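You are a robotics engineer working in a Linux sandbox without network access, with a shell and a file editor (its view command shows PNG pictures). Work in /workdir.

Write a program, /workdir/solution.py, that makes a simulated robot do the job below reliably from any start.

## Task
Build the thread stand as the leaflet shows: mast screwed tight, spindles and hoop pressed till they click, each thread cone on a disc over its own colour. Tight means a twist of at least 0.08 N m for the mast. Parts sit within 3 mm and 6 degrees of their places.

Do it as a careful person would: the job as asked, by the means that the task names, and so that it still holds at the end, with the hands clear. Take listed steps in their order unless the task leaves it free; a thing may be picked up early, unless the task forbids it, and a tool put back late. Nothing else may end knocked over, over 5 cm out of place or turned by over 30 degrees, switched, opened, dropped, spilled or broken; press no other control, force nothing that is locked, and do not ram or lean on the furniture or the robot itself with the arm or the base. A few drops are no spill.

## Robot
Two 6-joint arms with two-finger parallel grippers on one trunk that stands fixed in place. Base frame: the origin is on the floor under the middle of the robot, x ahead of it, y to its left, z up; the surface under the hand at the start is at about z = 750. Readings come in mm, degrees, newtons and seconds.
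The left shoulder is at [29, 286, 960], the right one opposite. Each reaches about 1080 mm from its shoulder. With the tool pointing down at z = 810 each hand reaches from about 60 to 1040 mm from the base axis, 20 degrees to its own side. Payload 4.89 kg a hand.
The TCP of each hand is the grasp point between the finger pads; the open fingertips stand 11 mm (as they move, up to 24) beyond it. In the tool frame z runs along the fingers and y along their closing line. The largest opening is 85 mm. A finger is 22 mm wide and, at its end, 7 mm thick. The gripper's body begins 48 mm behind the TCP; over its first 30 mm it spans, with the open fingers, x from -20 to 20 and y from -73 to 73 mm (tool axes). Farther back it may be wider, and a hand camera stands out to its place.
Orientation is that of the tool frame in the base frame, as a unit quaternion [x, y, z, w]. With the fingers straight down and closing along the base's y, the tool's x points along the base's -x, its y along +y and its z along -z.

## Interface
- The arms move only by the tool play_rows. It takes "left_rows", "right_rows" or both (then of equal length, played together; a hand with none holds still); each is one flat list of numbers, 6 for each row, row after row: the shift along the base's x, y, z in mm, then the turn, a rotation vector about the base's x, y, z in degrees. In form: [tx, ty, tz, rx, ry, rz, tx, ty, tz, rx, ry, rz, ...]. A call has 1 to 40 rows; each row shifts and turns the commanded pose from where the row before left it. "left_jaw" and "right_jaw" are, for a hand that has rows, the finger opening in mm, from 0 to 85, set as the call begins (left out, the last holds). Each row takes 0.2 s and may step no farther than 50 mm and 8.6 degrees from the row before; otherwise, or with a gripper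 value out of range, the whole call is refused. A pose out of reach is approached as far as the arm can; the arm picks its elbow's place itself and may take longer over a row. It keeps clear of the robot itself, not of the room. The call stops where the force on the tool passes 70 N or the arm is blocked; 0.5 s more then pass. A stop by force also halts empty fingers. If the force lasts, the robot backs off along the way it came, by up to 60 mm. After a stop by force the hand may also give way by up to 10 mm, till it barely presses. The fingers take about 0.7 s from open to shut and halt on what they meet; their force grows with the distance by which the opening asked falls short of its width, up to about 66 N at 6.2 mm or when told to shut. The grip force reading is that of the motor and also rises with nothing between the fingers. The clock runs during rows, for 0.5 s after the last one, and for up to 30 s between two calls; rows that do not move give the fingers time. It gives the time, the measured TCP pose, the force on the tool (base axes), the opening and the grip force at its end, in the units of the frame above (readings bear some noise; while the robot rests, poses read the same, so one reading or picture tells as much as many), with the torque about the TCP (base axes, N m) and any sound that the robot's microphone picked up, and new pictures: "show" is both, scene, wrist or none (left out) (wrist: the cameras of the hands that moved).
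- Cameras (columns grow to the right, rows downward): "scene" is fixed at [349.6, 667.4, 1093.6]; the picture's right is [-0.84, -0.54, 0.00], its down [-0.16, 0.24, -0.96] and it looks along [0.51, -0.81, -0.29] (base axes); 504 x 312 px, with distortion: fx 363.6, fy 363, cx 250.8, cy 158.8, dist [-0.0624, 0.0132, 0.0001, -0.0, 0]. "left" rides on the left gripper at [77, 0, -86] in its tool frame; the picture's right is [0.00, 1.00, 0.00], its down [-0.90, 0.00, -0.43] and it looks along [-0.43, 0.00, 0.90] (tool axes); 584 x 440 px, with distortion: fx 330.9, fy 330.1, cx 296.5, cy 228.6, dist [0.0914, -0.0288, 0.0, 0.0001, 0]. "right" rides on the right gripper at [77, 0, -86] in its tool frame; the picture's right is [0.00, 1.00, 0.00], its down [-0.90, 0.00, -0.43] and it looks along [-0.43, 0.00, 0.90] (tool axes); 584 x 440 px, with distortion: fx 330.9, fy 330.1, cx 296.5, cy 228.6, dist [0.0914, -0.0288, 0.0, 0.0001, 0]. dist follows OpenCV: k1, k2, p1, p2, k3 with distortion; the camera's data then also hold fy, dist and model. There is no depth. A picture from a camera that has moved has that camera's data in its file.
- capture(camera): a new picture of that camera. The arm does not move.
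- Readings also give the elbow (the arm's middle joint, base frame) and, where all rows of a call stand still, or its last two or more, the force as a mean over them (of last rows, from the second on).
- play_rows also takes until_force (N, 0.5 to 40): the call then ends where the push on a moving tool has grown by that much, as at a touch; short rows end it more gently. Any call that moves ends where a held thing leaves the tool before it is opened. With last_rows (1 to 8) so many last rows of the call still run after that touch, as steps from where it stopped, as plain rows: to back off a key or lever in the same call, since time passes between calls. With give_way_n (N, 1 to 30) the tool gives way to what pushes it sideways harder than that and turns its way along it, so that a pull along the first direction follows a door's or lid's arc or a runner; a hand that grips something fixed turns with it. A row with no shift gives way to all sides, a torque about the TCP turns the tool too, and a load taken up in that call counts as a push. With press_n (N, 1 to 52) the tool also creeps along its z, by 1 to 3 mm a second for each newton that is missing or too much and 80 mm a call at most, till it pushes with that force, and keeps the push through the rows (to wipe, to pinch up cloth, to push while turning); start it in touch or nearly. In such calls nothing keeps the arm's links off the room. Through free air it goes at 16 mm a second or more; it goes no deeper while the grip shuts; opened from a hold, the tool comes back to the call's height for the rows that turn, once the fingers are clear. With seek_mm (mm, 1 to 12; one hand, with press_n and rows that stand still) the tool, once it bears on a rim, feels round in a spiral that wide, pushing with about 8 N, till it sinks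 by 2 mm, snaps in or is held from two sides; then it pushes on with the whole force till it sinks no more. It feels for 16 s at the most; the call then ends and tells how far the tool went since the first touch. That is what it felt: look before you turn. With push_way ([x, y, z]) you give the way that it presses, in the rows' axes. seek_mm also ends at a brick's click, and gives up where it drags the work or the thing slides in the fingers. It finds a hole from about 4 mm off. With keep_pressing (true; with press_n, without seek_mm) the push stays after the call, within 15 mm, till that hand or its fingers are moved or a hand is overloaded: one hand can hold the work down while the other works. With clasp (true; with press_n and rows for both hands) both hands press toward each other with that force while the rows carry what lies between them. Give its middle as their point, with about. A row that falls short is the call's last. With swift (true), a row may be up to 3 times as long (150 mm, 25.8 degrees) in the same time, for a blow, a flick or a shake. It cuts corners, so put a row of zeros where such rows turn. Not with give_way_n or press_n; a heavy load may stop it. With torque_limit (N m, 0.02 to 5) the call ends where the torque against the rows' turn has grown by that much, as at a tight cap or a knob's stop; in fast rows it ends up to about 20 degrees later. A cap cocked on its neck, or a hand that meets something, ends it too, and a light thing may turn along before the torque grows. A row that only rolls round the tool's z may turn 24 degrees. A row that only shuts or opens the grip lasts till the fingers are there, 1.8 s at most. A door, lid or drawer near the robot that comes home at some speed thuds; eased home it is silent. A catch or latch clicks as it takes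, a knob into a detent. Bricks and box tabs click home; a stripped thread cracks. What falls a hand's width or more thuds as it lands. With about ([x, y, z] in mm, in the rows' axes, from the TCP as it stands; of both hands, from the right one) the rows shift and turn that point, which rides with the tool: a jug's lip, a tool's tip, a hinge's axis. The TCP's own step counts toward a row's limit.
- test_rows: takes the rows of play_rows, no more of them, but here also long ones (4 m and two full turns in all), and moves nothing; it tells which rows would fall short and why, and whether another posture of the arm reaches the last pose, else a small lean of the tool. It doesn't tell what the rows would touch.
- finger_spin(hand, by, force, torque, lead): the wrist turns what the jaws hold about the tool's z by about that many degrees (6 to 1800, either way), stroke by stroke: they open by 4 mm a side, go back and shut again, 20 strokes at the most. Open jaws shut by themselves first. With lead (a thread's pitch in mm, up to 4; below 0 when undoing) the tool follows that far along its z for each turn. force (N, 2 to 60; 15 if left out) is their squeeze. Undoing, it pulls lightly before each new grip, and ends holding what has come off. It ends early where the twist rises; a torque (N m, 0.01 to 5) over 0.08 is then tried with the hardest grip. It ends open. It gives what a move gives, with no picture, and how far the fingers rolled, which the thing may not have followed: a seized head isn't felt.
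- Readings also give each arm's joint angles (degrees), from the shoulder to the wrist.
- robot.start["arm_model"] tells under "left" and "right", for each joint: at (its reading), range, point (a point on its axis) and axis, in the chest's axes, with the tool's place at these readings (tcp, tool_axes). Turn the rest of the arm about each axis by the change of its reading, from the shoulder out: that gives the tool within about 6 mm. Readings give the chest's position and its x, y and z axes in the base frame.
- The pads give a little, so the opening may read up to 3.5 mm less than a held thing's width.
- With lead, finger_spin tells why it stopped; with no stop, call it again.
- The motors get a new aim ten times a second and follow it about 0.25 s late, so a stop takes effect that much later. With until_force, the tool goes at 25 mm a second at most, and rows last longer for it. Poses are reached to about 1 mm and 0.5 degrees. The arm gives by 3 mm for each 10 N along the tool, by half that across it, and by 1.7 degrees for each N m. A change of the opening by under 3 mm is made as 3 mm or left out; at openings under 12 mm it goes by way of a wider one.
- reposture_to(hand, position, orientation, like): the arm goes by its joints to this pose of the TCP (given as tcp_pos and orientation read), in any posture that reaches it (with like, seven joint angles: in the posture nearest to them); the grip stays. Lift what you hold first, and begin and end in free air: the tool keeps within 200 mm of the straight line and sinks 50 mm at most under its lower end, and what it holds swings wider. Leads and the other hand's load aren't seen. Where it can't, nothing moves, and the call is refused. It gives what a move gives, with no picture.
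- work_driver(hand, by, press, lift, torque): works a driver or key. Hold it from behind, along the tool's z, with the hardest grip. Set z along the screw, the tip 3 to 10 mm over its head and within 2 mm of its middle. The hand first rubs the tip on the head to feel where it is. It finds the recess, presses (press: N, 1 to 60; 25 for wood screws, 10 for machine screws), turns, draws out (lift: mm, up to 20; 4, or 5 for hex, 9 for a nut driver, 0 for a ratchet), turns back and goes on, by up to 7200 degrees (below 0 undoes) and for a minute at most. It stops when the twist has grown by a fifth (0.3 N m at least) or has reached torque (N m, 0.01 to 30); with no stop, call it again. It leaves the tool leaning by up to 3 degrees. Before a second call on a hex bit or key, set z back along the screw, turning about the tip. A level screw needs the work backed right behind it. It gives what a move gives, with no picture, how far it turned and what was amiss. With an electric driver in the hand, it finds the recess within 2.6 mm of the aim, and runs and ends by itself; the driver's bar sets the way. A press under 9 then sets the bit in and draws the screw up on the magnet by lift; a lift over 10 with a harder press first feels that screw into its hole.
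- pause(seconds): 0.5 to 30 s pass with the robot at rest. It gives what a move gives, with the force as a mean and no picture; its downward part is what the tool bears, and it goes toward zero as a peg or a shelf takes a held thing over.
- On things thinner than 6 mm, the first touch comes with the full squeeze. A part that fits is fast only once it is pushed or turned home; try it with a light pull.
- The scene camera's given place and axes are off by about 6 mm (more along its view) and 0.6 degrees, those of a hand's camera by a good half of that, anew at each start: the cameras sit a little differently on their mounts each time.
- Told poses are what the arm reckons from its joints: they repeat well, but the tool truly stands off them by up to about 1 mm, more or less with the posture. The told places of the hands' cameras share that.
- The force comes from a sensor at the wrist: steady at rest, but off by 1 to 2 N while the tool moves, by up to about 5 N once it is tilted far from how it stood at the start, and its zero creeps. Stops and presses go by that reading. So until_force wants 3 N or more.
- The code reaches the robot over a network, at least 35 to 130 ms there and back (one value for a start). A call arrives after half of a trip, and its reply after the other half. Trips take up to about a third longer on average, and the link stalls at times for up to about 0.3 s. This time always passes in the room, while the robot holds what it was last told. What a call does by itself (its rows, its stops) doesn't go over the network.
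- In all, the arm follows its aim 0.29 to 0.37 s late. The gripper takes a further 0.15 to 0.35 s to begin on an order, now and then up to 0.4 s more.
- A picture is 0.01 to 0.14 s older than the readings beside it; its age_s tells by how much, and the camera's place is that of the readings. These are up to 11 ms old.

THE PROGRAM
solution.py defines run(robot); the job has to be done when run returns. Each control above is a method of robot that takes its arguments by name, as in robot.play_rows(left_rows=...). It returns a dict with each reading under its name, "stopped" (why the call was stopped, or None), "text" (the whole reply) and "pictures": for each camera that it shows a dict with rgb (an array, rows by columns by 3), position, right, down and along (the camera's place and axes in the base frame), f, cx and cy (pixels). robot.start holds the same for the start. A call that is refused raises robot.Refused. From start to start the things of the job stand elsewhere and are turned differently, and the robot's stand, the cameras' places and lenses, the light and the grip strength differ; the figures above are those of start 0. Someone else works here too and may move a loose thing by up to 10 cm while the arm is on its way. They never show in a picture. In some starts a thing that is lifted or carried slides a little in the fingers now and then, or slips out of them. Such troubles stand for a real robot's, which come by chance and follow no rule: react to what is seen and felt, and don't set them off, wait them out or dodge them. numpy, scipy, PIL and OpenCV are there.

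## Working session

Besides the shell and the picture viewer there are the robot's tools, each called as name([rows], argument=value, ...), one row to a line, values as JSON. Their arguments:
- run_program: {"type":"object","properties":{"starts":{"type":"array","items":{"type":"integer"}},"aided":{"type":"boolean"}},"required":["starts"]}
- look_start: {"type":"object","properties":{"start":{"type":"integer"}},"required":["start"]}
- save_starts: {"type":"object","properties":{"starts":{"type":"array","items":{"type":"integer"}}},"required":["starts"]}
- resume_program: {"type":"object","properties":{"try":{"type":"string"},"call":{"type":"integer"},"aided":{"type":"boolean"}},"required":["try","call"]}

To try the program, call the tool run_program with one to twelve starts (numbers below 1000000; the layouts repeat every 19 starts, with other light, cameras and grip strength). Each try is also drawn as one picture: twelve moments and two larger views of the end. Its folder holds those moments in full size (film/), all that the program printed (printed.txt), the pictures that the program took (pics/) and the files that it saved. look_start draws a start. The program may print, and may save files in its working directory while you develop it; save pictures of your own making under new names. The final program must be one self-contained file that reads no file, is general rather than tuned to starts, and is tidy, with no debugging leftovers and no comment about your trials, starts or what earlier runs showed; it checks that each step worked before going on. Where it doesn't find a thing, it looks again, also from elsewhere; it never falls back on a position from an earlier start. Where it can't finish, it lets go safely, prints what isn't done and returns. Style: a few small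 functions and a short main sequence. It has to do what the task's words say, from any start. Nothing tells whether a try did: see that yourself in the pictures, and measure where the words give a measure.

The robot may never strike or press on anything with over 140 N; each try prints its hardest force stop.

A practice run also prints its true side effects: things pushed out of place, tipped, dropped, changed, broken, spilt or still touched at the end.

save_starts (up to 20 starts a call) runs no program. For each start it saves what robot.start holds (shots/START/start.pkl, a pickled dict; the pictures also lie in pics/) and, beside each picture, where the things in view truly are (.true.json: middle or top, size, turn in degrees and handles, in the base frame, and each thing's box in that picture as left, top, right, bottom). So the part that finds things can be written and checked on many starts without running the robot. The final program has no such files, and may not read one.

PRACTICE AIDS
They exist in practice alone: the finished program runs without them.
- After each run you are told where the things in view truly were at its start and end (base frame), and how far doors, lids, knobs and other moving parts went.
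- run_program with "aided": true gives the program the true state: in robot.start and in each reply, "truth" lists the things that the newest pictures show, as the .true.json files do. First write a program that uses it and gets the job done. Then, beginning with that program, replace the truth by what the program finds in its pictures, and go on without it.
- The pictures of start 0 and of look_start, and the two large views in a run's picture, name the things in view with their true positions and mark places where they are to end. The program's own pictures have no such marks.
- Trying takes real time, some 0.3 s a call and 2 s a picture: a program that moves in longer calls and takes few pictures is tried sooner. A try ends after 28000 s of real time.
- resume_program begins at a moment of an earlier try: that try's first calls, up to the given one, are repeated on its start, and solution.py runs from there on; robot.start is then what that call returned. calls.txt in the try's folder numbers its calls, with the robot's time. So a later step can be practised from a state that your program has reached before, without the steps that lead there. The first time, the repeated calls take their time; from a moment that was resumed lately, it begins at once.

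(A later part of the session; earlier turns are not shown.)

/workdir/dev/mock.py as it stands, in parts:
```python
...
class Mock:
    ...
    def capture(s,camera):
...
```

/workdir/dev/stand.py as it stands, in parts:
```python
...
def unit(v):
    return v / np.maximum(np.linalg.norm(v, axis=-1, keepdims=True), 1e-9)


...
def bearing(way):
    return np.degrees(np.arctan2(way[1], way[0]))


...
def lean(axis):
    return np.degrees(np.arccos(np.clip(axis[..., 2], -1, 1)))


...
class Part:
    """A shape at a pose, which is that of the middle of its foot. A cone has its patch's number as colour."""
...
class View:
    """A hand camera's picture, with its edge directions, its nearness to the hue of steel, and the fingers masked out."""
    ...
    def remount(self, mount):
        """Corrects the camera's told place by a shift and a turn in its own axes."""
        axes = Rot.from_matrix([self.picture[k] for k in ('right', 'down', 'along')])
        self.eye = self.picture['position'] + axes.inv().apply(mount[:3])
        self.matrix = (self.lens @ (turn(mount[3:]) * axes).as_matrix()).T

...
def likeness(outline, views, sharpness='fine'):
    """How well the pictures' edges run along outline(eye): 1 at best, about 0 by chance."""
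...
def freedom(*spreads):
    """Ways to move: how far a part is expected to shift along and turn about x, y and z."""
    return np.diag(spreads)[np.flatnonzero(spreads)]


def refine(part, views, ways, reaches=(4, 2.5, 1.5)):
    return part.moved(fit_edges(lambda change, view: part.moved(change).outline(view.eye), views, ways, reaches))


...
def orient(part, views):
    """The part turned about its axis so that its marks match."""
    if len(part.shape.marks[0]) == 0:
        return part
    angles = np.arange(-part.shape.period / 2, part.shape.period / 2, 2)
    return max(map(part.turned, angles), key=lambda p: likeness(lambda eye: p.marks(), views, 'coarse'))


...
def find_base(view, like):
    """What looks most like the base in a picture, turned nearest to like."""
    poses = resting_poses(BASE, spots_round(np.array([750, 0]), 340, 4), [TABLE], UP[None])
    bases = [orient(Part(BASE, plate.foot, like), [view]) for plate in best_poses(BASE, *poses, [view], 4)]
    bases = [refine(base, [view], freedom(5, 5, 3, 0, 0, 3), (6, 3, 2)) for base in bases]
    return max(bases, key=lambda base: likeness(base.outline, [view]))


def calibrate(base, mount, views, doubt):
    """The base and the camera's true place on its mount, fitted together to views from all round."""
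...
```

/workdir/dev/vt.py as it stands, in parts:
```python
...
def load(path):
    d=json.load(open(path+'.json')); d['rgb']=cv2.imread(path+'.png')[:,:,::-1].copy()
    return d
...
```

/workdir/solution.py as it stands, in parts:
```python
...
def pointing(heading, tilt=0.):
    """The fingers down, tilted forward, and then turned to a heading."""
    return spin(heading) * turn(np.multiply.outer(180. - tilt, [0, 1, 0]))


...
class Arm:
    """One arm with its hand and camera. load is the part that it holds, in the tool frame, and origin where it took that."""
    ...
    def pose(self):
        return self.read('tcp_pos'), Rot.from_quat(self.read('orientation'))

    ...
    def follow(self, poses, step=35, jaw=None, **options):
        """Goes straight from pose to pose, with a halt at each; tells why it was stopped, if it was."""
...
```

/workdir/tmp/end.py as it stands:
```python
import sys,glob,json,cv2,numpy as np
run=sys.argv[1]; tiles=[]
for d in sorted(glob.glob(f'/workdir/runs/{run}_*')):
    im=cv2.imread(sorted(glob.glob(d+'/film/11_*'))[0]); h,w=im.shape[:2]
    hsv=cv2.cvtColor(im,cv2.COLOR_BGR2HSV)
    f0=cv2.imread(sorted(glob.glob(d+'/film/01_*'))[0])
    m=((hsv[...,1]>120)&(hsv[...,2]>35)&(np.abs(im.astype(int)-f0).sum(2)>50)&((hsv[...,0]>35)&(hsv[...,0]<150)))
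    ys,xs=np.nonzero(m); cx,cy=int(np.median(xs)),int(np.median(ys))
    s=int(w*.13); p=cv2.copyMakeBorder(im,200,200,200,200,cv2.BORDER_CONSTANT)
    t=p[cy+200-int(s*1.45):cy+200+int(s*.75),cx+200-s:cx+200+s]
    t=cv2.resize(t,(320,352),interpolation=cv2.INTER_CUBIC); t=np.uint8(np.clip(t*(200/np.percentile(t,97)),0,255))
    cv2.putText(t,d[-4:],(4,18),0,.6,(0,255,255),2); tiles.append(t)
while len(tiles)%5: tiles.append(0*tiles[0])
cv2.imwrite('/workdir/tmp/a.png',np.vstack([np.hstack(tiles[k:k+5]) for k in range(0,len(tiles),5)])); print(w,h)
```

run_program(starts=[2010,2011,2012,2013,2014,2015,2016,2017,2018,2019])

```text
start 2010: the program ran to its end; ended at 1204 s after 446 calls; force stops 0; side effects: none; picture: runs/041_start2010/film.png
truly, at the start (base frame, mm): thread stand base middle [773.0, 76.0, 768.0], turned 1.0 degrees; cone disc middle [711.0, 364.0, 763.0], turned 103.0 degrees; purple thread cone middle [927.0, 301.0, 792.0], turned -91.0 degrees; cone disc middle [700.0, 306.0, 763.0], turned -91.0 degrees; yellow thread cone middle [857.0, 370.0, 792.0], turned -91.0 degrees; cone disc middle [699.0, 238.0, 763.0], turned -91.0 degrees; green thread cone middle [926.0, 233.0, 792.0], turned -91.0 degrees; cone disc middle [774.0, 372.0, 763.0], turned -91.0 degrees; cream thread cone middle [854.0, 234.0, 792.0], turned -91.0 degrees; cone disc middle [772.0, 304.0, 763.0], turned -91.0 degrees; red thread cone middle [929.0, 369.0, 792.0], turned -91.0 degrees; cone disc middle [771.0, 236.0, 763.0], turned -91.0 degrees; blue thread cone middle [855.0, 302.0, 792.0], turned -91.0 degrees; spindle middle [815.0, -100.0, 813.0], turned -90.0 degrees; spindle middle [815.0, -150.0, 813.0], turned -90.0 degrees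; spindle middle [815.0, -200.0, 813.0], turned -90.0 degrees
truly, at the end (base frame, mm): thread stand base middle [691.0, 74.0, 768.0], turned 3.0 degrees; cone disc middle [656.0, 126.0, 786.0], turned -6.0 degrees; purple thread cone middle [664.0, 17.0, 826.0], turned -29.0 degrees; cone disc middle [628.0, 70.0, 786.0], turned -134.0 degrees; yellow thread cone middle [728.0, 20.0, 826.0], turned -49.0 degrees; cone disc middle [663.0, 16.0, 786.0], turned -67.0 degrees; green thread cone middle [756.0, 78.0, 826.0], turned -28.0 degrees; cone disc middle [720.0, 131.0, 786.0], turned 86.0 degrees; cream thread cone middle [720.0, 131.0, 826.0], turned -159.0 degrees; cone disc middle [756.0, 78.0, 786.0], turned 16.0 degrees; red thread cone middle [657.0, 128.0, 826.0], turned -69.0 degrees; cone disc middle [727.0, 20.0, 786.0], turned -11.0 degrees; blue thread cone middle [628.0, 70.0, 825.0], turned -89.0 degrees; spindle middle [720.0, 131.0, 817.0], turned 153.0 degrees; spindle middle [756.0, 78.0, 817.0], turned -168.0 degrees; spindle middle [727.0, 20.0, 817.0], turned 174.0 degrees
The stand is built.

start 2011: the program ran to its end; ended at 1112 s after 424 calls; force stops 0; side effects: none; picture: runs/041_start2011/film.png
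truly, at the start (base frame, mm): thread stand base middle [879.0, 15.0, 768.0], turned -94.0 degrees; cone disc middle [700.0, 318.0, 763.0], turned -90.0 degrees; purple thread cone middle [927.0, 250.0, 792.0], turned -90.0 degrees; cone disc middle [700.0, 250.0, 763.0], turned -90.0 degrees; yellow thread cone middle [855.0, 318.0, 792.0], turned -90.0 degrees; cone disc middle [700.0, 182.0, 763.0], turned -90.0 degrees; green thread cone middle [935.0, 163.0, 792.0], turned 77.0 degrees; cone disc middle [772.0, 318.0, 763.0], turned -90.0 degrees; cream thread cone middle [855.0, 182.0, 792.0], turned -90.0 degrees; cone disc middle [786.0, 248.0, 763.0], turned -124.0 degrees; red thread cone middle [927.0, 318.0, 792.0], turned -90.0 degrees; cone disc middle [762.0, 174.0, 763.0], turned -88.0 degrees; blue thread cone middle [856.0, 239.0, 792.0], turned -91.0 degrees; spindle middle [805.0, -153.0, 813.0], turned -90.0 degrees; spindle middle [805.0, -203.0, 813.0], turned -90.0 degrees; spindle middle [805.0, -253.0, 813.0], turned -90.0 degrees
truly, at the end (base frame, mm): thread stand base middle [739.0, 8.0, 768.0], turned -87.0 degrees; cone disc middle [736.0, 72.0, 786.0], turned 107.0 degrees; purple thread cone middle [681.0, 37.0, 825.0], turned -117.0 degrees; cone disc middle [682.0, 37.0, 786.0], turned -163.0 degrees; yellow thread cone middle [686.0, -27.0, 826.0], turned -157.0 degrees; cone disc middle [685.0, -27.0, 786.0], turned -88.0 degrees; green thread cone middle [742.0, -56.0, 826.0], turned 170.0 degrees; cone disc middle [792.0, 43.0, 786.0], turned 64.0 degrees; cream thread cone middle [796.0, -22.0, 825.0], turned -107.0 degrees; cone disc middle [796.0, -20.0, 786.0], turned 176.0 degrees; red thread cone middle [793.0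, 43.0, 825.0], turned 43.0 degrees; cone disc middle [742.0, -55.0, 786.0], turned 18.0 degrees; blue thread cone middle [736.0, 72.0, 825.0], turned -34.0 degrees; spindle middle [735.0, 72.0, 817.0], turned -77.0 degrees; spindle middle [682.0, 37.0, 817.0], turned -17.0 degrees; spindle middle [685.0, -27.0, 817.0], turned -106.0 degrees
The stand is built.

start 2012: the program ran to its end; ended at 1425 s after 554 calls; force stops 0; side effects: none; picture: runs/041_start2012/film.png
truly, at the start (base frame, mm): thread stand base middle [772.0, -83.0, 768.0], turned -89.0 degrees; cone disc middle [602.0, 224.0, 763.0], turned -91.0 degrees; purple thread cone middle [827.0, 150.0, 792.0], turned -91.0 degrees; cone disc middle [601.0, 156.0, 763.0], turned -91.0 degrees; yellow thread cone middle [757.0, 220.0, 792.0], turned -91.0 degrees; cone disc middle [599.0, 88.0, 763.0], turned -91.0 degrees; green thread cone middle [826.0, 83.0, 792.0], turned -91.0 degrees; cone disc middle [683.0, 215.0, 763.0], turned 3.0 degrees; cream thread cone middle [754.0, 84.0, 792.0], turned -91.0 degrees; cone disc middle [672.0, 154.0, 763.0], turned -91.0 degrees; red thread cone middle [858.0, 217.0, 792.0], turned 52.0 degrees; cone disc middle [664.0, 78.0, 763.0], turned 44.0 degrees; blue thread cone middle [755.0, 152.0, 792.0], turned -91.0 degrees; spindle middle [712.0, -243.0, 813.0], turned -88.0 degrees; spindle middle [714.0, -293.0, 813.0], turned -88.0 degrees; spindle middle [717.0, -343.0, 813.0], turned -88.0 degrees
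truly, at the end (base frame, mm): thread stand base middle [687.0, -81.0, 768.0], turned -93.0 degrees; cone disc middle [690.0, -16.0, 786.0], turned 84.0 degrees; purple thread cone middle [634.0, -45.0, 826.0], turned -140.0 degrees; cone disc middle [743.0, -52.0, 786.0], turned -163.0 degrees; yellow thread cone middle [629.0, -110.0, 825.0], turned -165.0 degrees; cone disc middle [740.0, -115.0, 786.0], turned -45.0 degrees; green thread cone middle [683.0, -144.0, 825.0], turned -41.0 degrees; cone disc middle [634.0, -45.0, 786.0], turned -76.0 degrees; cream thread cone middle [740.0, -115.0, 825.0], turned -114.0 degrees; cone disc middle [630.0, -109.0, 786.0], turned -109.0 degrees; red thread cone middle [744.0, -51.0, 825.0], turned -41.0 degrees; cone disc middle [683.0, -145.0, 786.0], turned 125.0 degrees; blue thread cone middle [690.0, -17.0, 825.0], turned -54.0 degrees; spindle middle [690.0, -17.0, 817.0], turned 170.0 degrees; spindle middle [744.0, -51.0, 817.0], turned -159.0 degrees; spindle middle [740.0, -115.0, 817.0], turned -81.0 degrees
Trouble: the cone slipped out of the fingers.
Trouble: the base has moved.
Trouble: the base has moved.
Trouble: the base has moved.
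Trouble: the hoop does not go on.
The stand is built.

start 2013: the program ran to its end; ended at 1298 s after 481 calls; force stops 0; side effects: none; picture: runs/041_start2013/film.png
truly, at the start (base frame, mm): thread stand base middle [818.0, 71.0, 768.0], turned -92.0 degrees; cone disc middle [628.0, 404.0, 762.0], turned 127.0 degrees; purple thread cone middle [877.0, 300.0, 792.0], turned -90.0 degrees; cone disc middle [650.0, 300.0, 763.0], turned -90.0 degrees; yellow thread cone middle [805.0, 368.0, 792.0], turned -90.0 degrees; cone disc middle [650.0, 232.0, 763.0], turned -90.0 degrees; green thread cone middle [908.0, 213.0, 792.0], turned 0.0 degrees; cone disc middle [711.0, 394.0, 763.0], turned 65.0 degrees; cream thread cone middle [805.0, 232.0, 792.0], turned -90.0 degrees; cone disc middle [722.0, 300.0, 763.0], turned -90.0 degrees; red thread cone middle [894.0, 389.0, 792.0], turned -138.0 degrees; cone disc middle [722.0, 232.0, 763.0], turned -90.0 degrees; blue thread cone middle [783.0, 300.0, 792.0], turned -24.0 degrees; spindle middle [793.0, -102.0, 813.0], turned -91.0 degrees; spindle middle [792.0, -152.0, 813.0], turned -91.0 degrees; spindle middle [791.0, -202.0, 813.0], turned -91.0 degrees
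truly, at the end (base frame, mm): thread stand base middle [698.0, 66.0, 768.0], turned -87.0 degrees; cone disc middle [694.0, 131.0, 786.0], turned -26.0 degrees; purple thread cone middle [641.0, 95.0, 825.0], turned -116.0 degrees; cone disc middle [642.0, 95.0, 786.0], turned -115.0 degrees; yellow thread cone middle [644.0, 32.0, 826.0], turned -116.0 degrees; cone disc middle [645.0, 31.0, 786.0], turned -101.0 degrees; green thread cone middle [703.0, 3.0, 826.0], turned 79.0 degrees; cone disc middle [751.0, 102.0, 786.0], turned -156.0 degrees; cream thread cone middle [756.0, 38.0, 826.0], turned -66.0 degrees; cone disc middle [756.0, 38.0, 786.0], turned -49.0 degrees; red thread cone middle [751.0, 102.0, 826.0], turned -146.0 degrees; cone disc middle [702.0, 3.0, 787.0], turned -40.0 degrees; blue thread cone middle [695.0, 131.0, 826.0], turned -47.0 degrees; spindle middle [694.0, 130.0, 817.0], turned 3.0 degrees; spindle middle [641.0, 95.0, 817.0], turned -118.0 degrees; spindle middle [645.0, 31.0, 817.0], turned -17.0 degrees
Trouble: the cone slipped out of the fingers.
Trouble: the cone slipped out of the fingers.
The stand is built.

start 2014: the program ran to its end; ended at 1573 s after 591 calls; force stops 0; side effects: none; picture: runs/041_start2014/film.png
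truly, at the start (base frame, mm): thread stand base middle [826.0, -34.0, 768.0], turned -79.0 degrees; cone disc middle [650.0, 268.0, 763.0], turned -90.0 degrees; purple thread cone middle [877.0, 200.0, 792.0], turned -90.0 degrees; cone disc middle [650.0, 200.0, 763.0], turned -90.0 degrees; yellow thread cone middle [805.0, 268.0, 792.0], turned -90.0 degrees; cone disc middle [635.0, 126.0, 763.0], turned 176.0 degrees; green thread cone middle [877.0, 132.0, 792.0], turned -90.0 degrees; cone disc middle [712.0, 277.0, 763.0], turned -155.0 degrees; cream thread cone middle [805.0, 132.0, 792.0], turned -90.0 degrees; cone disc middle [722.0, 200.0, 763.0], turned -90.0 degrees; red thread cone middle [860.0, 283.0, 792.0], turned 86.0 degrees; cone disc middle [722.0, 132.0, 763.0], turned -90.0 degrees; blue thread cone middle [805.0, 200.0, 792.0], turned -90.0 degrees; spindle middle [765.0, -200.0, 813.0], turned -90.0 degrees; spindle middle [765.0, -250.0, 813.0], turned -90.0 degrees; spindle middle [765.0, -300.0, 813.0], turned -90.0 degrees
truly, at the end (base frame, mm): thread stand base middle [725.0, -29.0, 768.0], turned -76.0 degrees; cone disc middle [710.0, 33.0, 786.0], turned 116.0 degrees; purple thread cone middle [664.0, -13.0, 826.0], turned -106.0 degrees; cone disc middle [664.0, -12.0, 786.0], turned -138.0 degrees; yellow thread cone middle [680.0, -74.0, 826.0], turned -116.0 degrees; cone disc middle [679.0, -74.0, 786.0], turned -156.0 degrees; green thread cone middle [740.0, -91.0, 825.0], turned -76.0 degrees; cone disc middle [771.0, 16.0, 786.0], turned 21.0 degrees; cream thread cone middle [787.0, -47.0, 825.0], turned -87.0 degrees; cone disc middle [787.0, -46.0, 786.0], turned -18.0 degrees; red thread cone middle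 [770.0, 15.0, 826.0], turned -141.0 degrees; cone disc middle [741.0, -92.0, 786.0], turned -61.0 degrees; blue thread cone middle [712.0, 33.0, 826.0], turned 29.0 degrees; spindle middle [787.0, -46.0, 817.0], turned -65.0 degrees; spindle middle [741.0, -91.0, 817.0], turned 116.0 degrees; spindle middle [664.0, -12.0, 817.0], turned -106.0 degrees
Trouble: the spindle slipped out of the fingers.
Trouble: the spindle is not on its seat.
Trouble: the fingers did not get hold of the spindle.
Trouble: the disc slipped out of the fingers.
Trouble: the hand met something on its way to the disc.
Trouble: the cone slipped out of the fingers.
The stand is built.

start 2015: the program ran to its end; ended at 1181 s after 440 calls; force stops 1, the hardest at 70 N; side effects: none; picture: runs/041_start2015/film.png
truly, at the start (base frame, mm): thread stand base middle [718.0, 33.0, 768.0], turned -91.0 degrees; cone disc middle [547.0, 325.0, 763.0], turned -90.0 degrees; purple thread cone middle [756.0, 258.0, 792.0], turned 3.0 degrees; cone disc middle [546.0, 257.0, 763.0], turned -90.0 degrees; yellow thread cone middle [689.0, 343.0, 792.0], turned -72.0 degrees; cone disc middle [546.0, 189.0, 763.0], turned -90.0 degrees; green thread cone middle [773.0, 188.0, 792.0], turned -90.0 degrees; cone disc middle [619.0, 325.0, 763.0], turned -90.0 degrees; cream thread cone middle [701.0, 189.0, 792.0], turned -90.0 degrees; cone disc middle [618.0, 257.0, 763.0], turned -90.0 degrees; red thread cone middle [774.0, 324.0, 792.0], turned -90.0 degrees; cone disc middle [618.0, 189.0, 763.0], turned -90.0 degrees; blue thread cone middle [682.0, 277.0, 792.0], turned -113.0 degrees; spindle middle [661.0, -150.0, 813.0], turned -90.0 degrees; spindle middle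 [661.0, -200.0, 813.0], turned -90.0 degrees; spindle middle [661.0, -250.0, 813.0], turned -90.0 degrees
truly, at the end (base frame, mm): thread stand base middle [718.0, 33.0, 768.0], turned -91.0 degrees; cone disc middle [718.0, 97.0, 786.0], turned 88.0 degrees; purple thread cone middle [662.0, 65.0, 825.0], turned -28.0 degrees; cone disc middle [774.0, 64.0, 786.0], turned -79.0 degrees; yellow thread cone middle [662.0, 2.0, 825.0], turned -134.0 degrees; cone disc middle [773.0, 0.0, 786.0], turned -100.0 degrees; green thread cone middle [718.0, -32.0, 826.0], turned -12.0 degrees; cone disc middle [663.0, 66.0, 786.0], turned -139.0 degrees; cream thread cone middle [772.0, 0.0, 826.0], turned -72.0 degrees; cone disc middle [661.0, 2.0, 786.0], turned -103.0 degrees; red thread cone middle [773.0, 64.0, 826.0], turned 49.0 degrees; cone disc middle [717.0, -31.0, 786.0], turned -43.0 degrees; blue thread cone middle [719.0, 98.0, 825.0], turned 155.0 degrees; spindle middle [662.0, 2.0, 817.0], turned -61.0 degrees; spindle middle [717.0, -31.0, 817.0], turned -28.0 degrees; spindle middle [719.0, 97.0, 817.0], turned -90.0 degrees
Trouble: the cone has slid in the fingers.
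The stand is built.

start 2016: the program ran to its end; ended at 1212 s after 449 calls; force stops 1, the hardest at 70 N; side effects: none; picture: runs/041_start2016/film.png
truly, at the start (base frame, mm): thread stand base middle [719.0, -100.0, 768.0], turned 3.0 degrees; cone disc middle [550.0, 218.0, 763.0], turned -90.0 degrees; purple thread cone middle [777.0, 150.0, 792.0], turned -90.0 degrees; cone disc middle [550.0, 150.0, 763.0], turned -90.0 degrees; yellow thread cone middle [705.0, 218.0, 792.0], turned -90.0 degrees; cone disc middle [555.0, 68.0, 763.0], turned 12.0 degrees; green thread cone middle [825.0, 3.0, 768.0], turned 9.0 degrees; cone disc middle [622.0, 218.0, 763.0], turned -90.0 degrees; cream thread cone middle [705.0, 82.0, 792.0], turned -90.0 degrees; cone disc middle [622.0, 150.0, 763.0], turned -90.0 degrees; red thread cone middle [777.0, 218.0, 792.0], turned -90.0 degrees; cone disc middle [622.0, 82.0, 763.0], turned -90.0 degrees; blue thread cone middle [699.0, 141.0, 792.0], turned 92.0 degrees; spindle middle [665.0, -250.0, 813.0], turned -90.0 degrees; spindle middle [665.0, -300.0, 813.0], turned -90.0 degrees; spindle middle [665.0, -350.0, 813.0], turned -90.0 degrees
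truly, at the end (base frame, mm): thread stand base middle [671.0, -98.0, 768.0], turned 2.0 degrees; cone disc middle [701.0, -41.0, 786.0], turned 60.0 degrees; purple thread cone middle [640.0, -153.0, 825.0], turned -43.0 degrees; cone disc middle [735.0, -96.0, 786.0], turned -108.0 degrees; yellow thread cone middle [705.0, -151.0, 826.0], turned 71.0 degrees; cone disc middle [705.0, -152.0, 786.0], turned 75.0 degrees; green thread cone middle [736.0, -96.0, 826.0], turned -118.0 degrees; cone disc middle [637.0, -43.0, 786.0], turned 149.0 degrees; cream thread cone middle [701.0, -41.0, 825.0], turned 151.0 degrees; cone disc middle [607.0, -100.0, 786.0], turned -134.0 degrees; red thread cone middle [637.0, -42.0, 826.0], turned 112.0 degrees; cone disc middle [641.0, -154.0, 786.0], turned -60.0 degrees; blue thread cone middle [607.0, -99.0, 826.0], turned 133.0 degrees; spindle middle [735.0, -96.0, 817.0], turned -178.0 degrees; spindle middle [705.0, -152.0, 817.0], turned -98.0 degrees; spindle middle [637.0, -43.0, 817.0], turned -58.0 degrees
The stand is built.

start 2017: the program ran to its end; ended at 1209 s after 452 calls; force stops 0; side effects: none; picture: runs/041_start2017/film.png
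truly, at the start (base frame, mm): thread stand base middle [814.0, -95.0, 768.0], turned -92.0 degrees; cone disc middle [650.0, 218.0, 763.0], turned -90.0 degrees; purple thread cone middle [877.0, 150.0, 792.0], turned -90.0 degrees; cone disc middle [633.0, 153.0, 763.0], turned -110.0 degrees; yellow thread cone middle [800.0, 249.0, 792.0], turned -14.0 degrees; cone disc middle [650.0, 82.0, 763.0], turned -90.0 degrees; green thread cone middle [877.0, 82.0, 792.0], turned -90.0 degrees; cone disc middle [722.0, 218.0, 763.0], turned -90.0 degrees; cream thread cone middle [805.0, 82.0, 792.0], turned -90.0 degrees; cone disc middle [722.0, 150.0, 763.0], turned -90.0 degrees; red thread cone middle [877.0, 218.0, 792.0], turned -90.0 degrees; cone disc middle [740.0, 88.0, 763.0], turned 64.0 degrees; blue thread cone middle [818.0, 189.0, 792.0], turned -5.0 degrees; spindle middle [765.0, -250.0, 813.0], turned -90.0 degrees; spindle middle [765.0, -300.0, 813.0], turned -90.0 degrees; spindle middle [765.0, -350.0, 813.0], turned -90.0 degrees
truly, at the end (base frame, mm): thread stand base middle [678.0, -90.0, 768.0], turned -94.0 degrees; cone disc middle [624.0, -54.0, 786.0], turned 163.0 degrees; purple thread cone middle [625.0, -55.0, 826.0], turned -124.0 degrees; cone disc middle [735.0, -62.0, 786.0], turned -165.0 degrees; yellow thread cone middle [621.0, -118.0, 826.0], turned -78.0 degrees; cone disc middle [674.0, -154.0, 786.0], turned 14.0 degrees; green thread cone middle [674.0, -154.0, 826.0], turned -14.0 degrees; cone disc middle [682.0, -26.0, 786.0], turned 107.0 degrees; cream thread cone middle [731.0, -125.0, 826.0], turned -84.0 degrees; cone disc middle [620.0, -118.0, 786.0], turned -77.0 degrees; red thread cone middle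 [735.0, -61.0, 826.0], turned -74.0 degrees; cone disc middle [731.0, -125.0, 786.0], turned -167.0 degrees; blue thread cone middle [682.0, -27.0, 826.0], turned -99.0 degrees; spindle middle [681.0, -26.0, 817.0], turned -4.0 degrees; spindle middle [731.0, -125.0, 817.0], turned -83.0 degrees; spindle middle [624.0, -54.0, 817.0], turned -32.0 degrees
Trouble: the disc slipped out of the fingers.
The stand is built.

start 2018: the program ran to its end; ended at 1271 s after 503 calls; force stops 0; side effects: none; picture: runs/041_start2018/film.png
truly, at the start (base frame, mm): thread stand base middle [753.0, 63.0, 768.0], turned 170.0 degrees; cone disc middle [605.0, 411.0, 760.0], turned -95.0 degrees; purple thread cone middle [827.0, 300.0, 792.0], turned -90.0 degrees; cone disc middle [600.0, 300.0, 763.0], turned -90.0 degrees; yellow thread cone middle [760.0, 381.0, 792.0], turned -160.0 degrees; cone disc middle [600.0, 232.0, 763.0], turned -90.0 degrees; green thread cone middle [827.0, 232.0, 792.0], turned -90.0 degrees; cone disc middle [672.0, 368.0, 763.0], turned -90.0 degrees; cream thread cone middle [755.0, 232.0, 792.0], turned -90.0 degrees; cone disc middle [672.0, 300.0, 763.0], turned -90.0 degrees; red thread cone middle [827.0, 368.0, 792.0], turned -90.0 degrees; cone disc middle [668.0, 219.0, 763.0], turned 13.0 degrees; blue thread cone middle [766.0, 297.0, 792.0], turned 24.0 degrees; spindle middle [715.0, -100.0, 813.0], turned -90.0 degrees; spindle middle [715.0, -150.0, 813.0], turned -90.0 degrees; spindle middle [715.0, -200.0, 813.0], turned -90.0 degrees
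truly, at the end (base frame, mm): thread stand base middle [701.0, 60.0, 768.0], turned 169.0 degrees; cone disc middle [680.0, 120.0, 786.0], turned 123.0 degrees; purple thread cone middle [744.0, 107.0, 825.0], turned -171.0 degrees; cone disc middle [638.0, 72.0, 786.0], turned -113.0 degrees; yellow thread cone middle [680.0, 120.0, 826.0], turned -101.0 degrees; cone disc middle [659.0, 11.0, 786.0], turned -85.0 degrees; green thread cone middle [638.0, 71.0, 826.0], turned -124.0 degrees; cone disc middle [743.0, 108.0, 786.0], turned 91.0 degrees; cream thread cone middle [659.0, 11.0, 825.0], turned -32.0 degrees; cone disc middle [763.0, 47.0, 786.0], turned -178.0 degrees; red thread cone middle [722.0, -1.0, 826.0], turned -22.0 degrees; cone disc middle [721.0, -1.0, 786.0], turned 134.0 degrees; blue thread cone middle [764.0, 47.0, 825.0], turned -47.0 degrees; spindle middle [680.0, 120.0, 817.0], turned -71.0 degrees; spindle middle [638.0, 72.0, 817.0], turned -11.0 degrees; spindle middle [658.0, 11.0, 817.0], turned -92.0 degrees
Trouble: the mast has slid in the fingers.
Trouble: the disc slipped out of the fingers.
Trouble: the cone is not where it was.
The stand is built.

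start 2019: the program ran to its end; ended at 1153 s after 437 calls; force stops 0; side effects: none; picture: runs/041_start2019/film.png
truly, at the start (base frame, mm): thread stand base middle [725.0, -41.0, 768.0], turned -4.0 degrees; cone disc middle [628.0, 311.0, 760.0], turned -24.0 degrees; purple thread cone middle [877.0, 200.0, 792.0], turned -90.0 degrees; cone disc middle [650.0, 200.0, 763.0], turned -90.0 degrees; yellow thread cone middle [788.0, 290.0, 792.0], turned 162.0 degrees; cone disc middle [650.0, 132.0, 763.0], turned -90.0 degrees; green thread cone middle [877.0, 132.0, 792.0], turned -90.0 degrees; cone disc middle [722.0, 268.0, 763.0], turned -90.0 degrees; cream thread cone middle [805.0, 132.0, 792.0], turned -90.0 degrees; cone disc middle [722.0, 200.0, 763.0], turned -90.0 degrees; red thread cone middle [877.0, 268.0, 792.0], turned -90.0 degrees; cone disc middle [722.0, 132.0, 763.0], turned -90.0 degrees; blue thread cone middle [805.0, 200.0, 792.0], turned -90.0 degrees; spindle middle [765.0, -200.0, 813.0], turned -90.0 degrees; spindle middle [765.0, -250.0, 813.0], turned -90.0 degrees; spindle middle [765.0, -300.0, 813.0], turned -90.0 degrees
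truly, at the end (base frame, mm): thread stand base middle [725.0, -41.0, 768.0], turned -4.0 degrees; cone disc middle [697.0, 16.0, 786.0], turned -152.0 degrees; purple thread cone middle [689.0, -94.0, 825.0], turned -74.0 degrees; cone disc middle [662.0, -37.0, 786.0], turned -92.0 degrees; yellow thread cone middle [753.0, -98.0, 826.0], turned 149.0 degrees; cone disc middle [690.0, -94.0, 786.0], turned 13.0 degrees; green thread cone middle [789.0, -44.0, 826.0], turned -64.0 degrees; cone disc middle [761.0, 12.0, 786.0], turned 99.0 degrees; cream thread cone middle [760.0, 11.0, 826.0], turned 146.0 degrees; cone disc middle [789.0, -45.0, 786.0], turned 162.0 degrees; red thread cone middle [697.0, 16.0, 826.0], turned 165.0 degrees; cone disc middle [754.0, -98.0, 786.0], turned 100.0 degrees; blue thread cone middle [661.0, -38.0, 825.0], turned -64.0 degrees; spindle middle [697.0, 16.0, 817.0], turned -154.0 degrees; spindle middle [662.0, -37.0, 817.0], turned -95.0 degrees; spindle middle [690.0, -94.0, 817.0], turned -85.0 degrees
The stand is built.
```

```bash
cd /workdir && dev/keep 041 && dev/py tmp/end.py 041
```

```text
5.0G	/workdir/keep
640 400
```

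View /workdir/tmp/a.png

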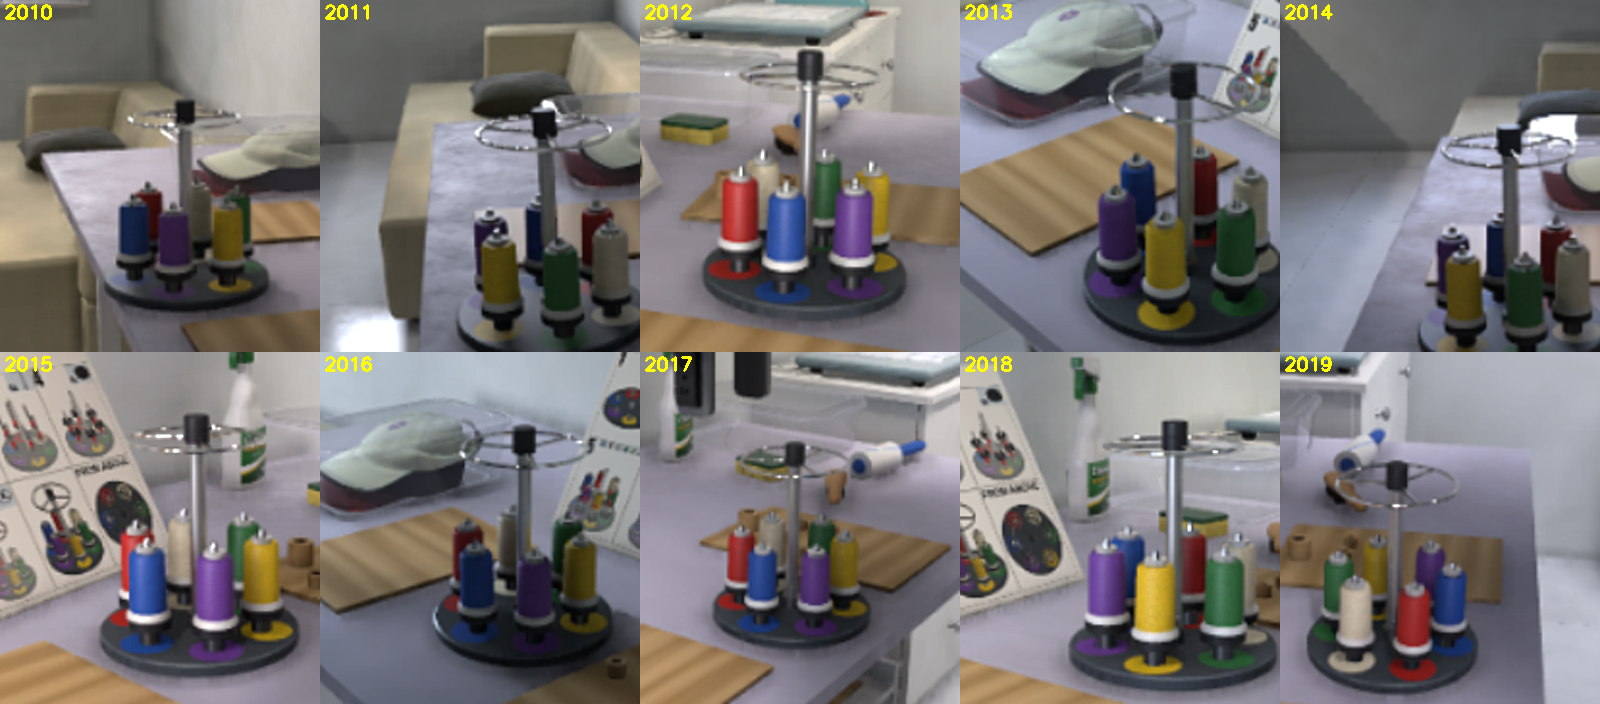

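```bash
cd /workdir && cat > tmp/last.py <<'EOF'
import sys,glob,cv2,numpy as np
d,a,b,cols=sys.argv[1],int(sys.argv[2]),int(sys.argv[3]),int(sys.argv[4]); fs=sorted(glob.glob(f'/workdir/runs/{d}/pics/*.png'))[a:b or None]; T=[]
for f in fs:
    t=cv2.resize(cv2.imread(f),(1600//cols,1600//cols*440//584),interpolation=cv2.INTER_AREA); t=np.uint8(np.clip(t*(220/np.percentile(t,98)),0,255)); cv2.putText(t,f.split('/')[-1][:-4],(3,15),0,.5,(0,255,255),1); T.append(t)
while len(T)%cols: T.append(0*T[0])
cv2.imwrite('/workdir/tmp/a.png',np.vstack([np.hstack(T[k:k+cols]) for k in range(0,len(T),cols)]))
EOF
dev/py tmp/last.py 041_start2012 -30 0 6; tail -105 runs/041_start2012/calls.txt | awk '{printf "%s %s %s; ", $1, $2, substr($4,1,1)}'
```

```text
450 1203.0 p; 451 1204.3 p; 452 1206.2 p; 453 1207.6 p; 454 1209.1 p; 455 1213.0 p; 456 1214.3 p; 457 1215.6 p; 458 1216.8 p; 459 1218.8 p; 460 1220.5 p; 461 1222.0 p; 462 1225.9 p; 463 1227.2 p; 464 1228.5 p; 465 1230.4 p; 466 1231.8 p; 467 1233.3 p; 468 1237.2 p; 469 1238.5 p; 470 1239.8 p; 471 1241.7 p; 472 1243.2 p; 473 1244.7 p; 474 1248.6 p; 475 1249.9 p; 476 1251.2 p; 477 1253.2 p; 478 1259.0 p; 479 1259.1 c; 480 1261.1 p; 481 1261.2 c; 482 1263.1 p; 483 1263.2 c; 484 1270.3 p; 485 1270.4 c; 486 1274.0 p; 487 1274.1 c; 488 1279.8 p; 489 1279.9 c; 490 1281.8 p; 491 1281.9 c; 492 1283.8 p; 493 1283.9 c; 494 1291.1 p; 495 1291.1 c; 496 1294.8 p; 497 1294.8 c; 498 1300.5 p; 499 1300.6 c; 500 1302.6 p; 501 1302.7 c; 502 1304.6 p; 503 1304.7 c; 504 1311.7 p; 505 1311.8 c; 506 1315.4 p; 507 1315.5 c; 508 1321.2 p; 509 1322.3 p; 510 1324.8 p; 511 1326.7 p; 512 1331.7 p; 513 1331.8 c; 514 1335.5 p; 515 1335.6 c; 516 1339.1 p; 517 1339.2 c; 518 1342.8 p; 519 1342.8 c; 520 1350.2 p; 521 1350.3 c; 522 1355.1 p; 523 1355.1 c; 524 1357.7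 p; 525 1359.6 p; 526 1361.7 p; 527 1361.8 c; 528 1366.6 p; 529 1366.7 c; 530 1368.9 p; 531 1370.6 p; 532 1372.1 p; 533 1376.0 p; 534 1377.3 p; 535 1378.6 p; 536 1380.9 p; 537 1382.8 p; 538 1385.3 p; 539 1388.1 p; 540 1389.6 p; 541 1396.7 p; 542 1398.0 p; 543 1399.3 p; 544 1400.5 p; 545 1401.9 p; 546 1403.4 p; 547 1410.5 p; 548 1411.8 p; 549 1413.1 p; 550 1414.4 p; 551 1416.0 p; 552 1418.2 p; 553 1420.2 p; 554 1424.7 p; 
```

View /workdir/tmp/a.png

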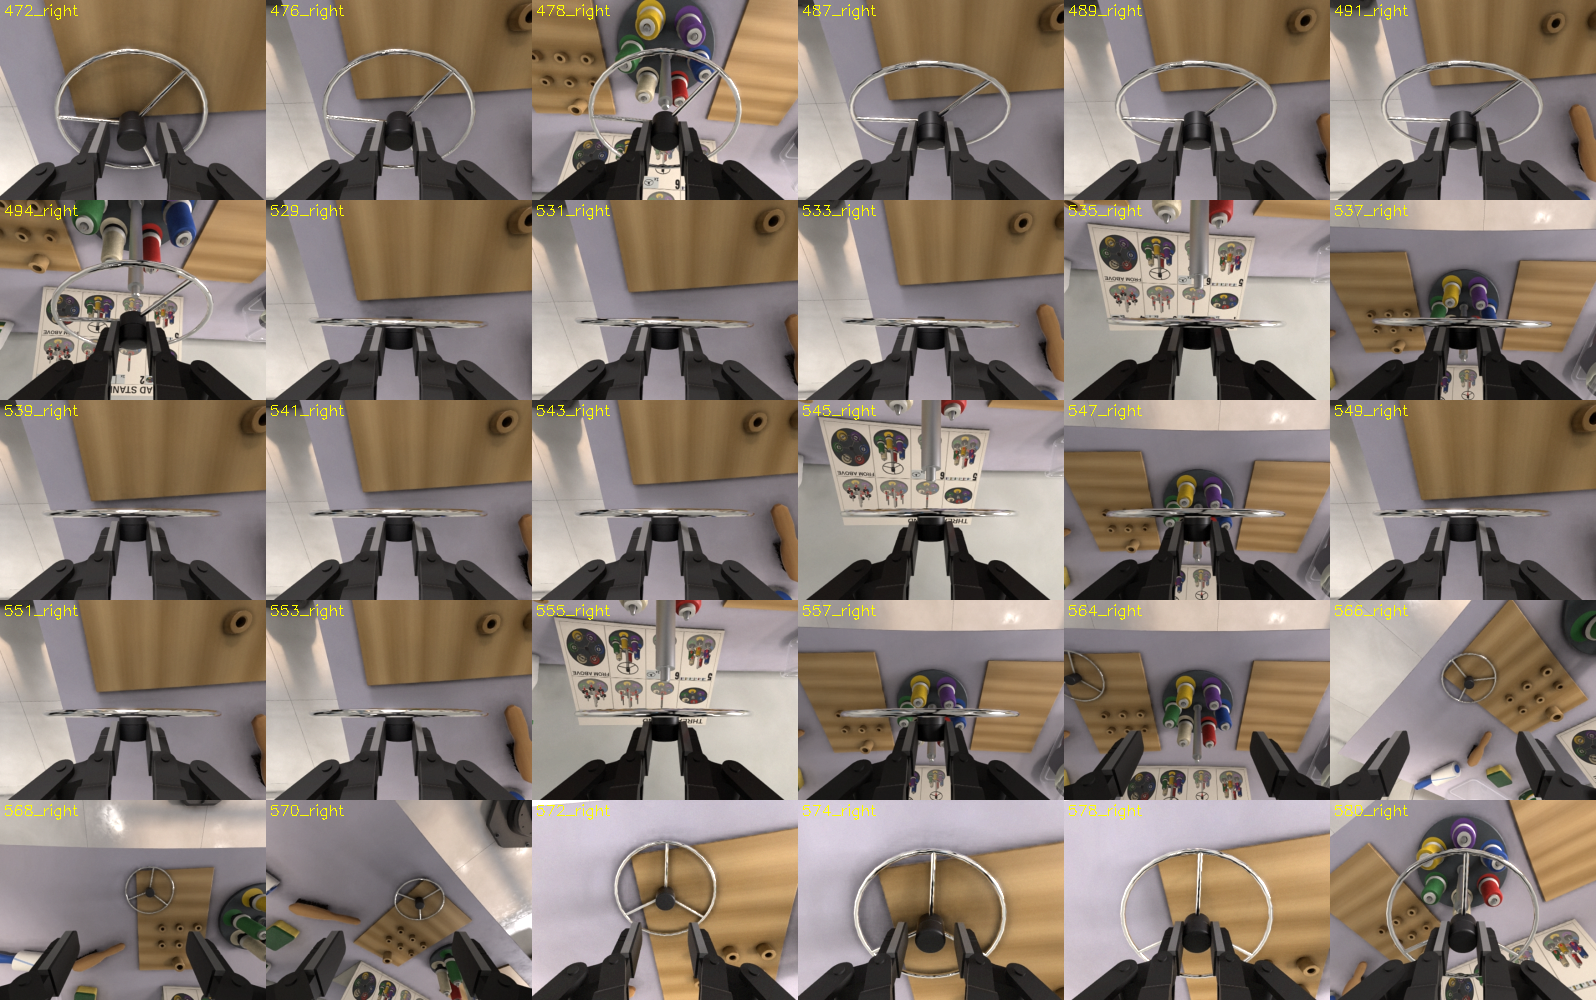

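```bash
cd /workdir && cat dev/stub.py && cat > tmp/look.py <<'EOF'
import sys
sys.path.insert(0,'/workdir/dev')
import numpy as np, stand as S
def run(robot):
    arm=S.Arm(robot,'right'); seen={}
    def note(r):
        for t in r.get('truth') or []: seen[t['name']+str(np.round(t['centre'],-1))]=t
    note(robot.start)
    base=np.array([t['centre'] for t in seen.values() if 'base' in t['name']][0]) if any('base' in t['name'] for t in seen.values()) else np.array([700.,0,768])
    for heading,pitch,dist,z in ((0,0,220,960),(0,60,190,950),(40,70,230,930),(-40,70,230,930)):
        tool=S.pointing(heading,pitch-25.5); place=np.r_[base[:2],z]-tool.apply(S.CAMERA+dist*S.SIGHT)
        arm.follow([(np.r_[arm.pose[0][:2],1170],arm.pose[1]),(np.r_[place[:2],1170],tool),(np.r_[place[:2],max(place[2],1040)],tool)],jaw=85)
        note(robot.capture(camera='right'))
    for t in seen.values():
        if any(k in t['name'] for k in ('hoop','mast','base','spindle')): print({k:v for k,v in t.items() if k not in('box','handles')})
EOF
cp tmp/look.py solution.py; tail -1 runs/041_start2012/calls.txt runs/041_start2014/calls.txt runs/041_start2018/calls.txt 2>/dev/null || for s in 2012 2014 2018; do tail -n1 runs/041_start$s/calls.txt; done
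```

```text
import sys; sys.path.insert(0,'/workdir/dev')
from harness import run
554 1424.7 s play_rows
591 1573.4 s play_rows
503 1270.8 s play_rows
```

resume_program(try="041_start2012", call=554, aided=true)

```text
start 2012: the program ran to its end; ended at 1447 s after 8 calls; force stops 0; side effects: none; picture: runs/042_start2012/film.png
truly, at the start (base frame, mm): thread stand base middle [772.0, -83.0, 768.0], turned -89.0 degrees; cone disc middle [602.0, 224.0, 763.0], turned -91.0 degrees; purple thread cone middle [827.0, 150.0, 792.0], turned -91.0 degrees; cone disc middle [601.0, 156.0, 763.0], turned -91.0 degrees; yellow thread cone middle [757.0, 220.0, 792.0], turned -91.0 degrees; cone disc middle [599.0, 88.0, 763.0], turned -91.0 degrees; green thread cone middle [826.0, 83.0, 792.0], turned -91.0 degrees; cone disc middle [683.0, 215.0, 763.0], turned 3.0 degrees; cream thread cone middle [754.0, 84.0, 792.0], turned -91.0 degrees; cone disc middle [672.0, 154.0, 763.0], turned -91.0 degrees; red thread cone middle [858.0, 217.0, 792.0], turned 52.0 degrees; cone disc middle [664.0, 78.0, 763.0], turned 44.0 degrees; blue thread cone middle [755.0, 152.0, 792.0], turned -91.0 degrees; spindle middle [712.0, -243.0, 813.0], turned -88.0 degrees; spindle middle [714.0, -293.0, 813.0], turned -88.0 degrees; spindle middle [717.0, -343.0, 813.0], turned -88.0 degrees
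truly, at the end (base frame, mm): thread stand base middle [687.0, -81.0, 768.0], turned -93.0 degrees; cone disc middle [690.0, -16.0, 786.0], turned 84.0 degrees; purple thread cone middle [634.0, -45.0, 826.0], turned -140.0 degrees; cone disc middle [743.0, -52.0, 786.0], turned -163.0 degrees; yellow thread cone middle [629.0, -110.0, 825.0], turned -165.0 degrees; cone disc middle [740.0, -115.0, 786.0], turned -45.0 degrees; green thread cone middle [683.0, -144.0, 825.0], turned -41.0 degrees; cone disc middle [634.0, -45.0, 786.0], turned -76.0 degrees; cream thread cone middle [740.0, -115.0, 825.0], turned -114.0 degrees; cone disc middle [630.0, -109.0, 786.0], turned -109.0 degrees; red thread cone middle [744.0, -51.0, 825.0], turned -41.0 degrees; cone disc middle [683.0, -145.0, 786.0], turned 125.0 degrees; blue thread cone middle [690.0, -17.0, 825.0], turned -54.0 degrees; spindle middle [690.0, -17.0, 817.0], turned 170.0 degrees; spindle middle [744.0, -51.0, 817.0], turned -159.0 degrees; spindle middle [740.0, -115.0, 817.0], turned -81.0 degrees
{'name': 'thread stand base', 'centre': [687.0, -81.0, 768.0], 'size': [200.0, 200.0, 36.0], 'yaw': -93.0, 'tilt': 0, 'foot_top_z': [750.0, 786.0]}
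{'name': 'spindle', 'centre': [690.0, -17.0, 817.0], 'size': [18.0, 18.0, 102.0], 'yaw': 170.0, 'tilt': 0, 'foot_top_z': [766.0, 868.0]}
{'name': 'spindle', 'centre': [744.0, -51.0, 817.0], 'size': [18.0, 18.0, 102.0], 'yaw': -159.0, 'tilt': 0, 'foot_top_z': [766.0, 868.0]}
{'name': 'spindle', 'centre': [740.0, -115.0, 817.0], 'size': [18.0, 18.0, 102.0], 'yaw': -81.0, 'tilt': 0, 'foot_top_z': [766.0, 868.0]}
```

```bash
cd /workdir && cp old/solution_v2.py solution.py && cmp solution.py runs/041_start2019/solution.py && echo restored && ls runs/042_start2012/pics && dev/py tmp/last.py 042_start2012 -4 0 4 && cat runs/042_start2012/pics/$(ls runs/042_start2012/pics | grep right.json | tail -1) | tr -d ' \n' | cut -c1-700
```

```text
restored
609_right.json
609_right.png
611_right.json
611_right.png
613_right.json
613_right.png
615_right.json
615_right.png
{"position":[522.0,58.7,1047.1],"right":[0.6429,0.7659,0.0052],"down":[0.2564,-0.2217,0.9408],"along":[0.7218,-0.6034,-0.3389],"f":330.9,"cx":296.5,"cy":228.6,"fy":330.1,"dist":[0.0914,-0.0288,0.0,0.0001,0],"model":"radial","age_s":0.032}
```

View /workdir/tmp/a.png

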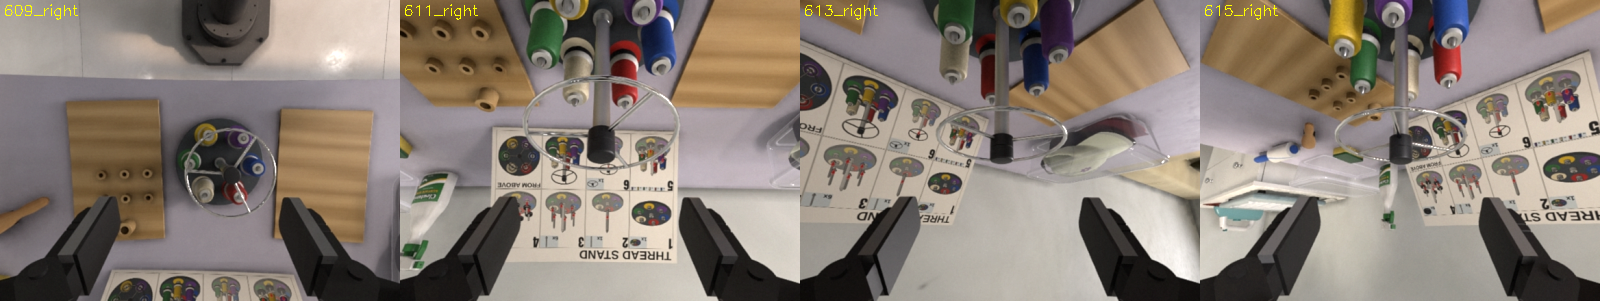

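```bash
cd /workdir && cat > tmp/fit.py <<'EOF'
import sys,glob,json,cv2,numpy as np
sys.path.insert(0,'/workdir/dev')
import stand as S
np.set_printoptions(precision=1,suppress=True)
def view(f,opening):
    p=json.load(open(f[:-4]+'.json')); p['rgb']=cv2.imread(f)[...,::-1].copy()
    cam=np.array([p['right'],p['down'],p['along']]).T; loc=np.array([[0,1,0],S.unit(np.array([-.9,0,-.43])),S.SIGHT]).T
    R=S.Rot.from_matrix(cam@np.linalg.inv(loc)); return S.View(p,(np.array(p['position'])-R.apply(S.CAMERA),R),opening,np.zeros(6),np.full(3,100.))
def calibrated(d,base0):
    fs=sorted(glob.glob(d+'/pics/*_right.png')); vs=[view(f,85) for f in fs[1:5]]
    b=S.find_base(view(fs[0],85),S.Rot.identity()); b,m=S.calibrate(b,np.zeros(6),vs,1); return m
if __name__=='__main__':
    m=calibrated('/workdir/runs/041_start2012',None); print('mount',m)
    vs=[view(f,85) for f in sorted(glob.glob('/workdir/runs/042_start2012/pics/*_right.png'))]
    for v in vs: v.remount(m)
    h=S.orient(S.Part(S.HOOP,[687,-81,948]),vs); h=S.refine(h,vs,S.freedom(4,4,4,4,4,4),(6,4,2.5,1.5))
    print('hoop foot',h.foot,'lean',S.lean(h.axis),'spoke off green',(S.bearing(h.rotation.apply([1,0,0]))+93+60)%120-60,'match',S.likeness(h.outline,vs))
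# the last hover picture of every try: spokes against the true turn of the base
    turned=dict(zip(range(2000,2020),[-4,-87,-87,-100,-86,-86,-87,-81,-94,-96,3,-87,-93,-87,-76,-91,2,-94,169,-4]))
    for s,t in turned.items():
        d=glob.glob(f'/workdir/runs/04[01]_start{s}')[0]; f=sorted(glob.glob(d+'/pics/*.png'))[-1]; v=view(f,24)
        best=None
        for dz in (20,26,32):
            h=S.orient(S.Part(S.HOOP,v.pose[0]-dz*S.UP),[v]); h=S.refine(h,[v],S.freedom(4,4,4,4,4,4),(9,6,4,2.5,1.5)); k=S.likeness(h.outline,[v])
            if best is None or k>best[0]: best=k,h
        k,h=best; print(s,'%.1f'%((S.bearing(h.rotation.apply([1,0,0]))-t+60)%120-60),'(%.2f)'%k,end='; ')
EOF
dev/py tmp/fit.py 2>&1 | tail -8
```

```text
mount [ 0.9 -0.9 -0.7  0.3 -0.3  0.6]
hoop foot [687.6 -80.6 947.9] lean 0.7901844263885913 spoke off green -1.0012680120693176 match 0.5939809391829132
2000 2.5 (0.60); 2001 5.6 (0.35); 2002 0.0 (0.66); 2003 2.2 (0.50); 2004 -0.4 (0.48); 2005 -2.2 (0.63); 2006 -1.5 (0.34); 2007 -2.0 (0.68); 2008 0.2 (0.72); 2009 1.6 (0.41); 2010 0.1 (0.61); 2011 -1.6 (0.70); 2012 -1.2 (0.64); 2013 3.2 (0.60); 2014 -1.9 (0.67); 2015 -1.9 (0.62); 2016 -0.1 (0.66); 2017 -0.0 (0.63); 2018 -0.3 (0.61); 2019 1.6 (0.64); 
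```

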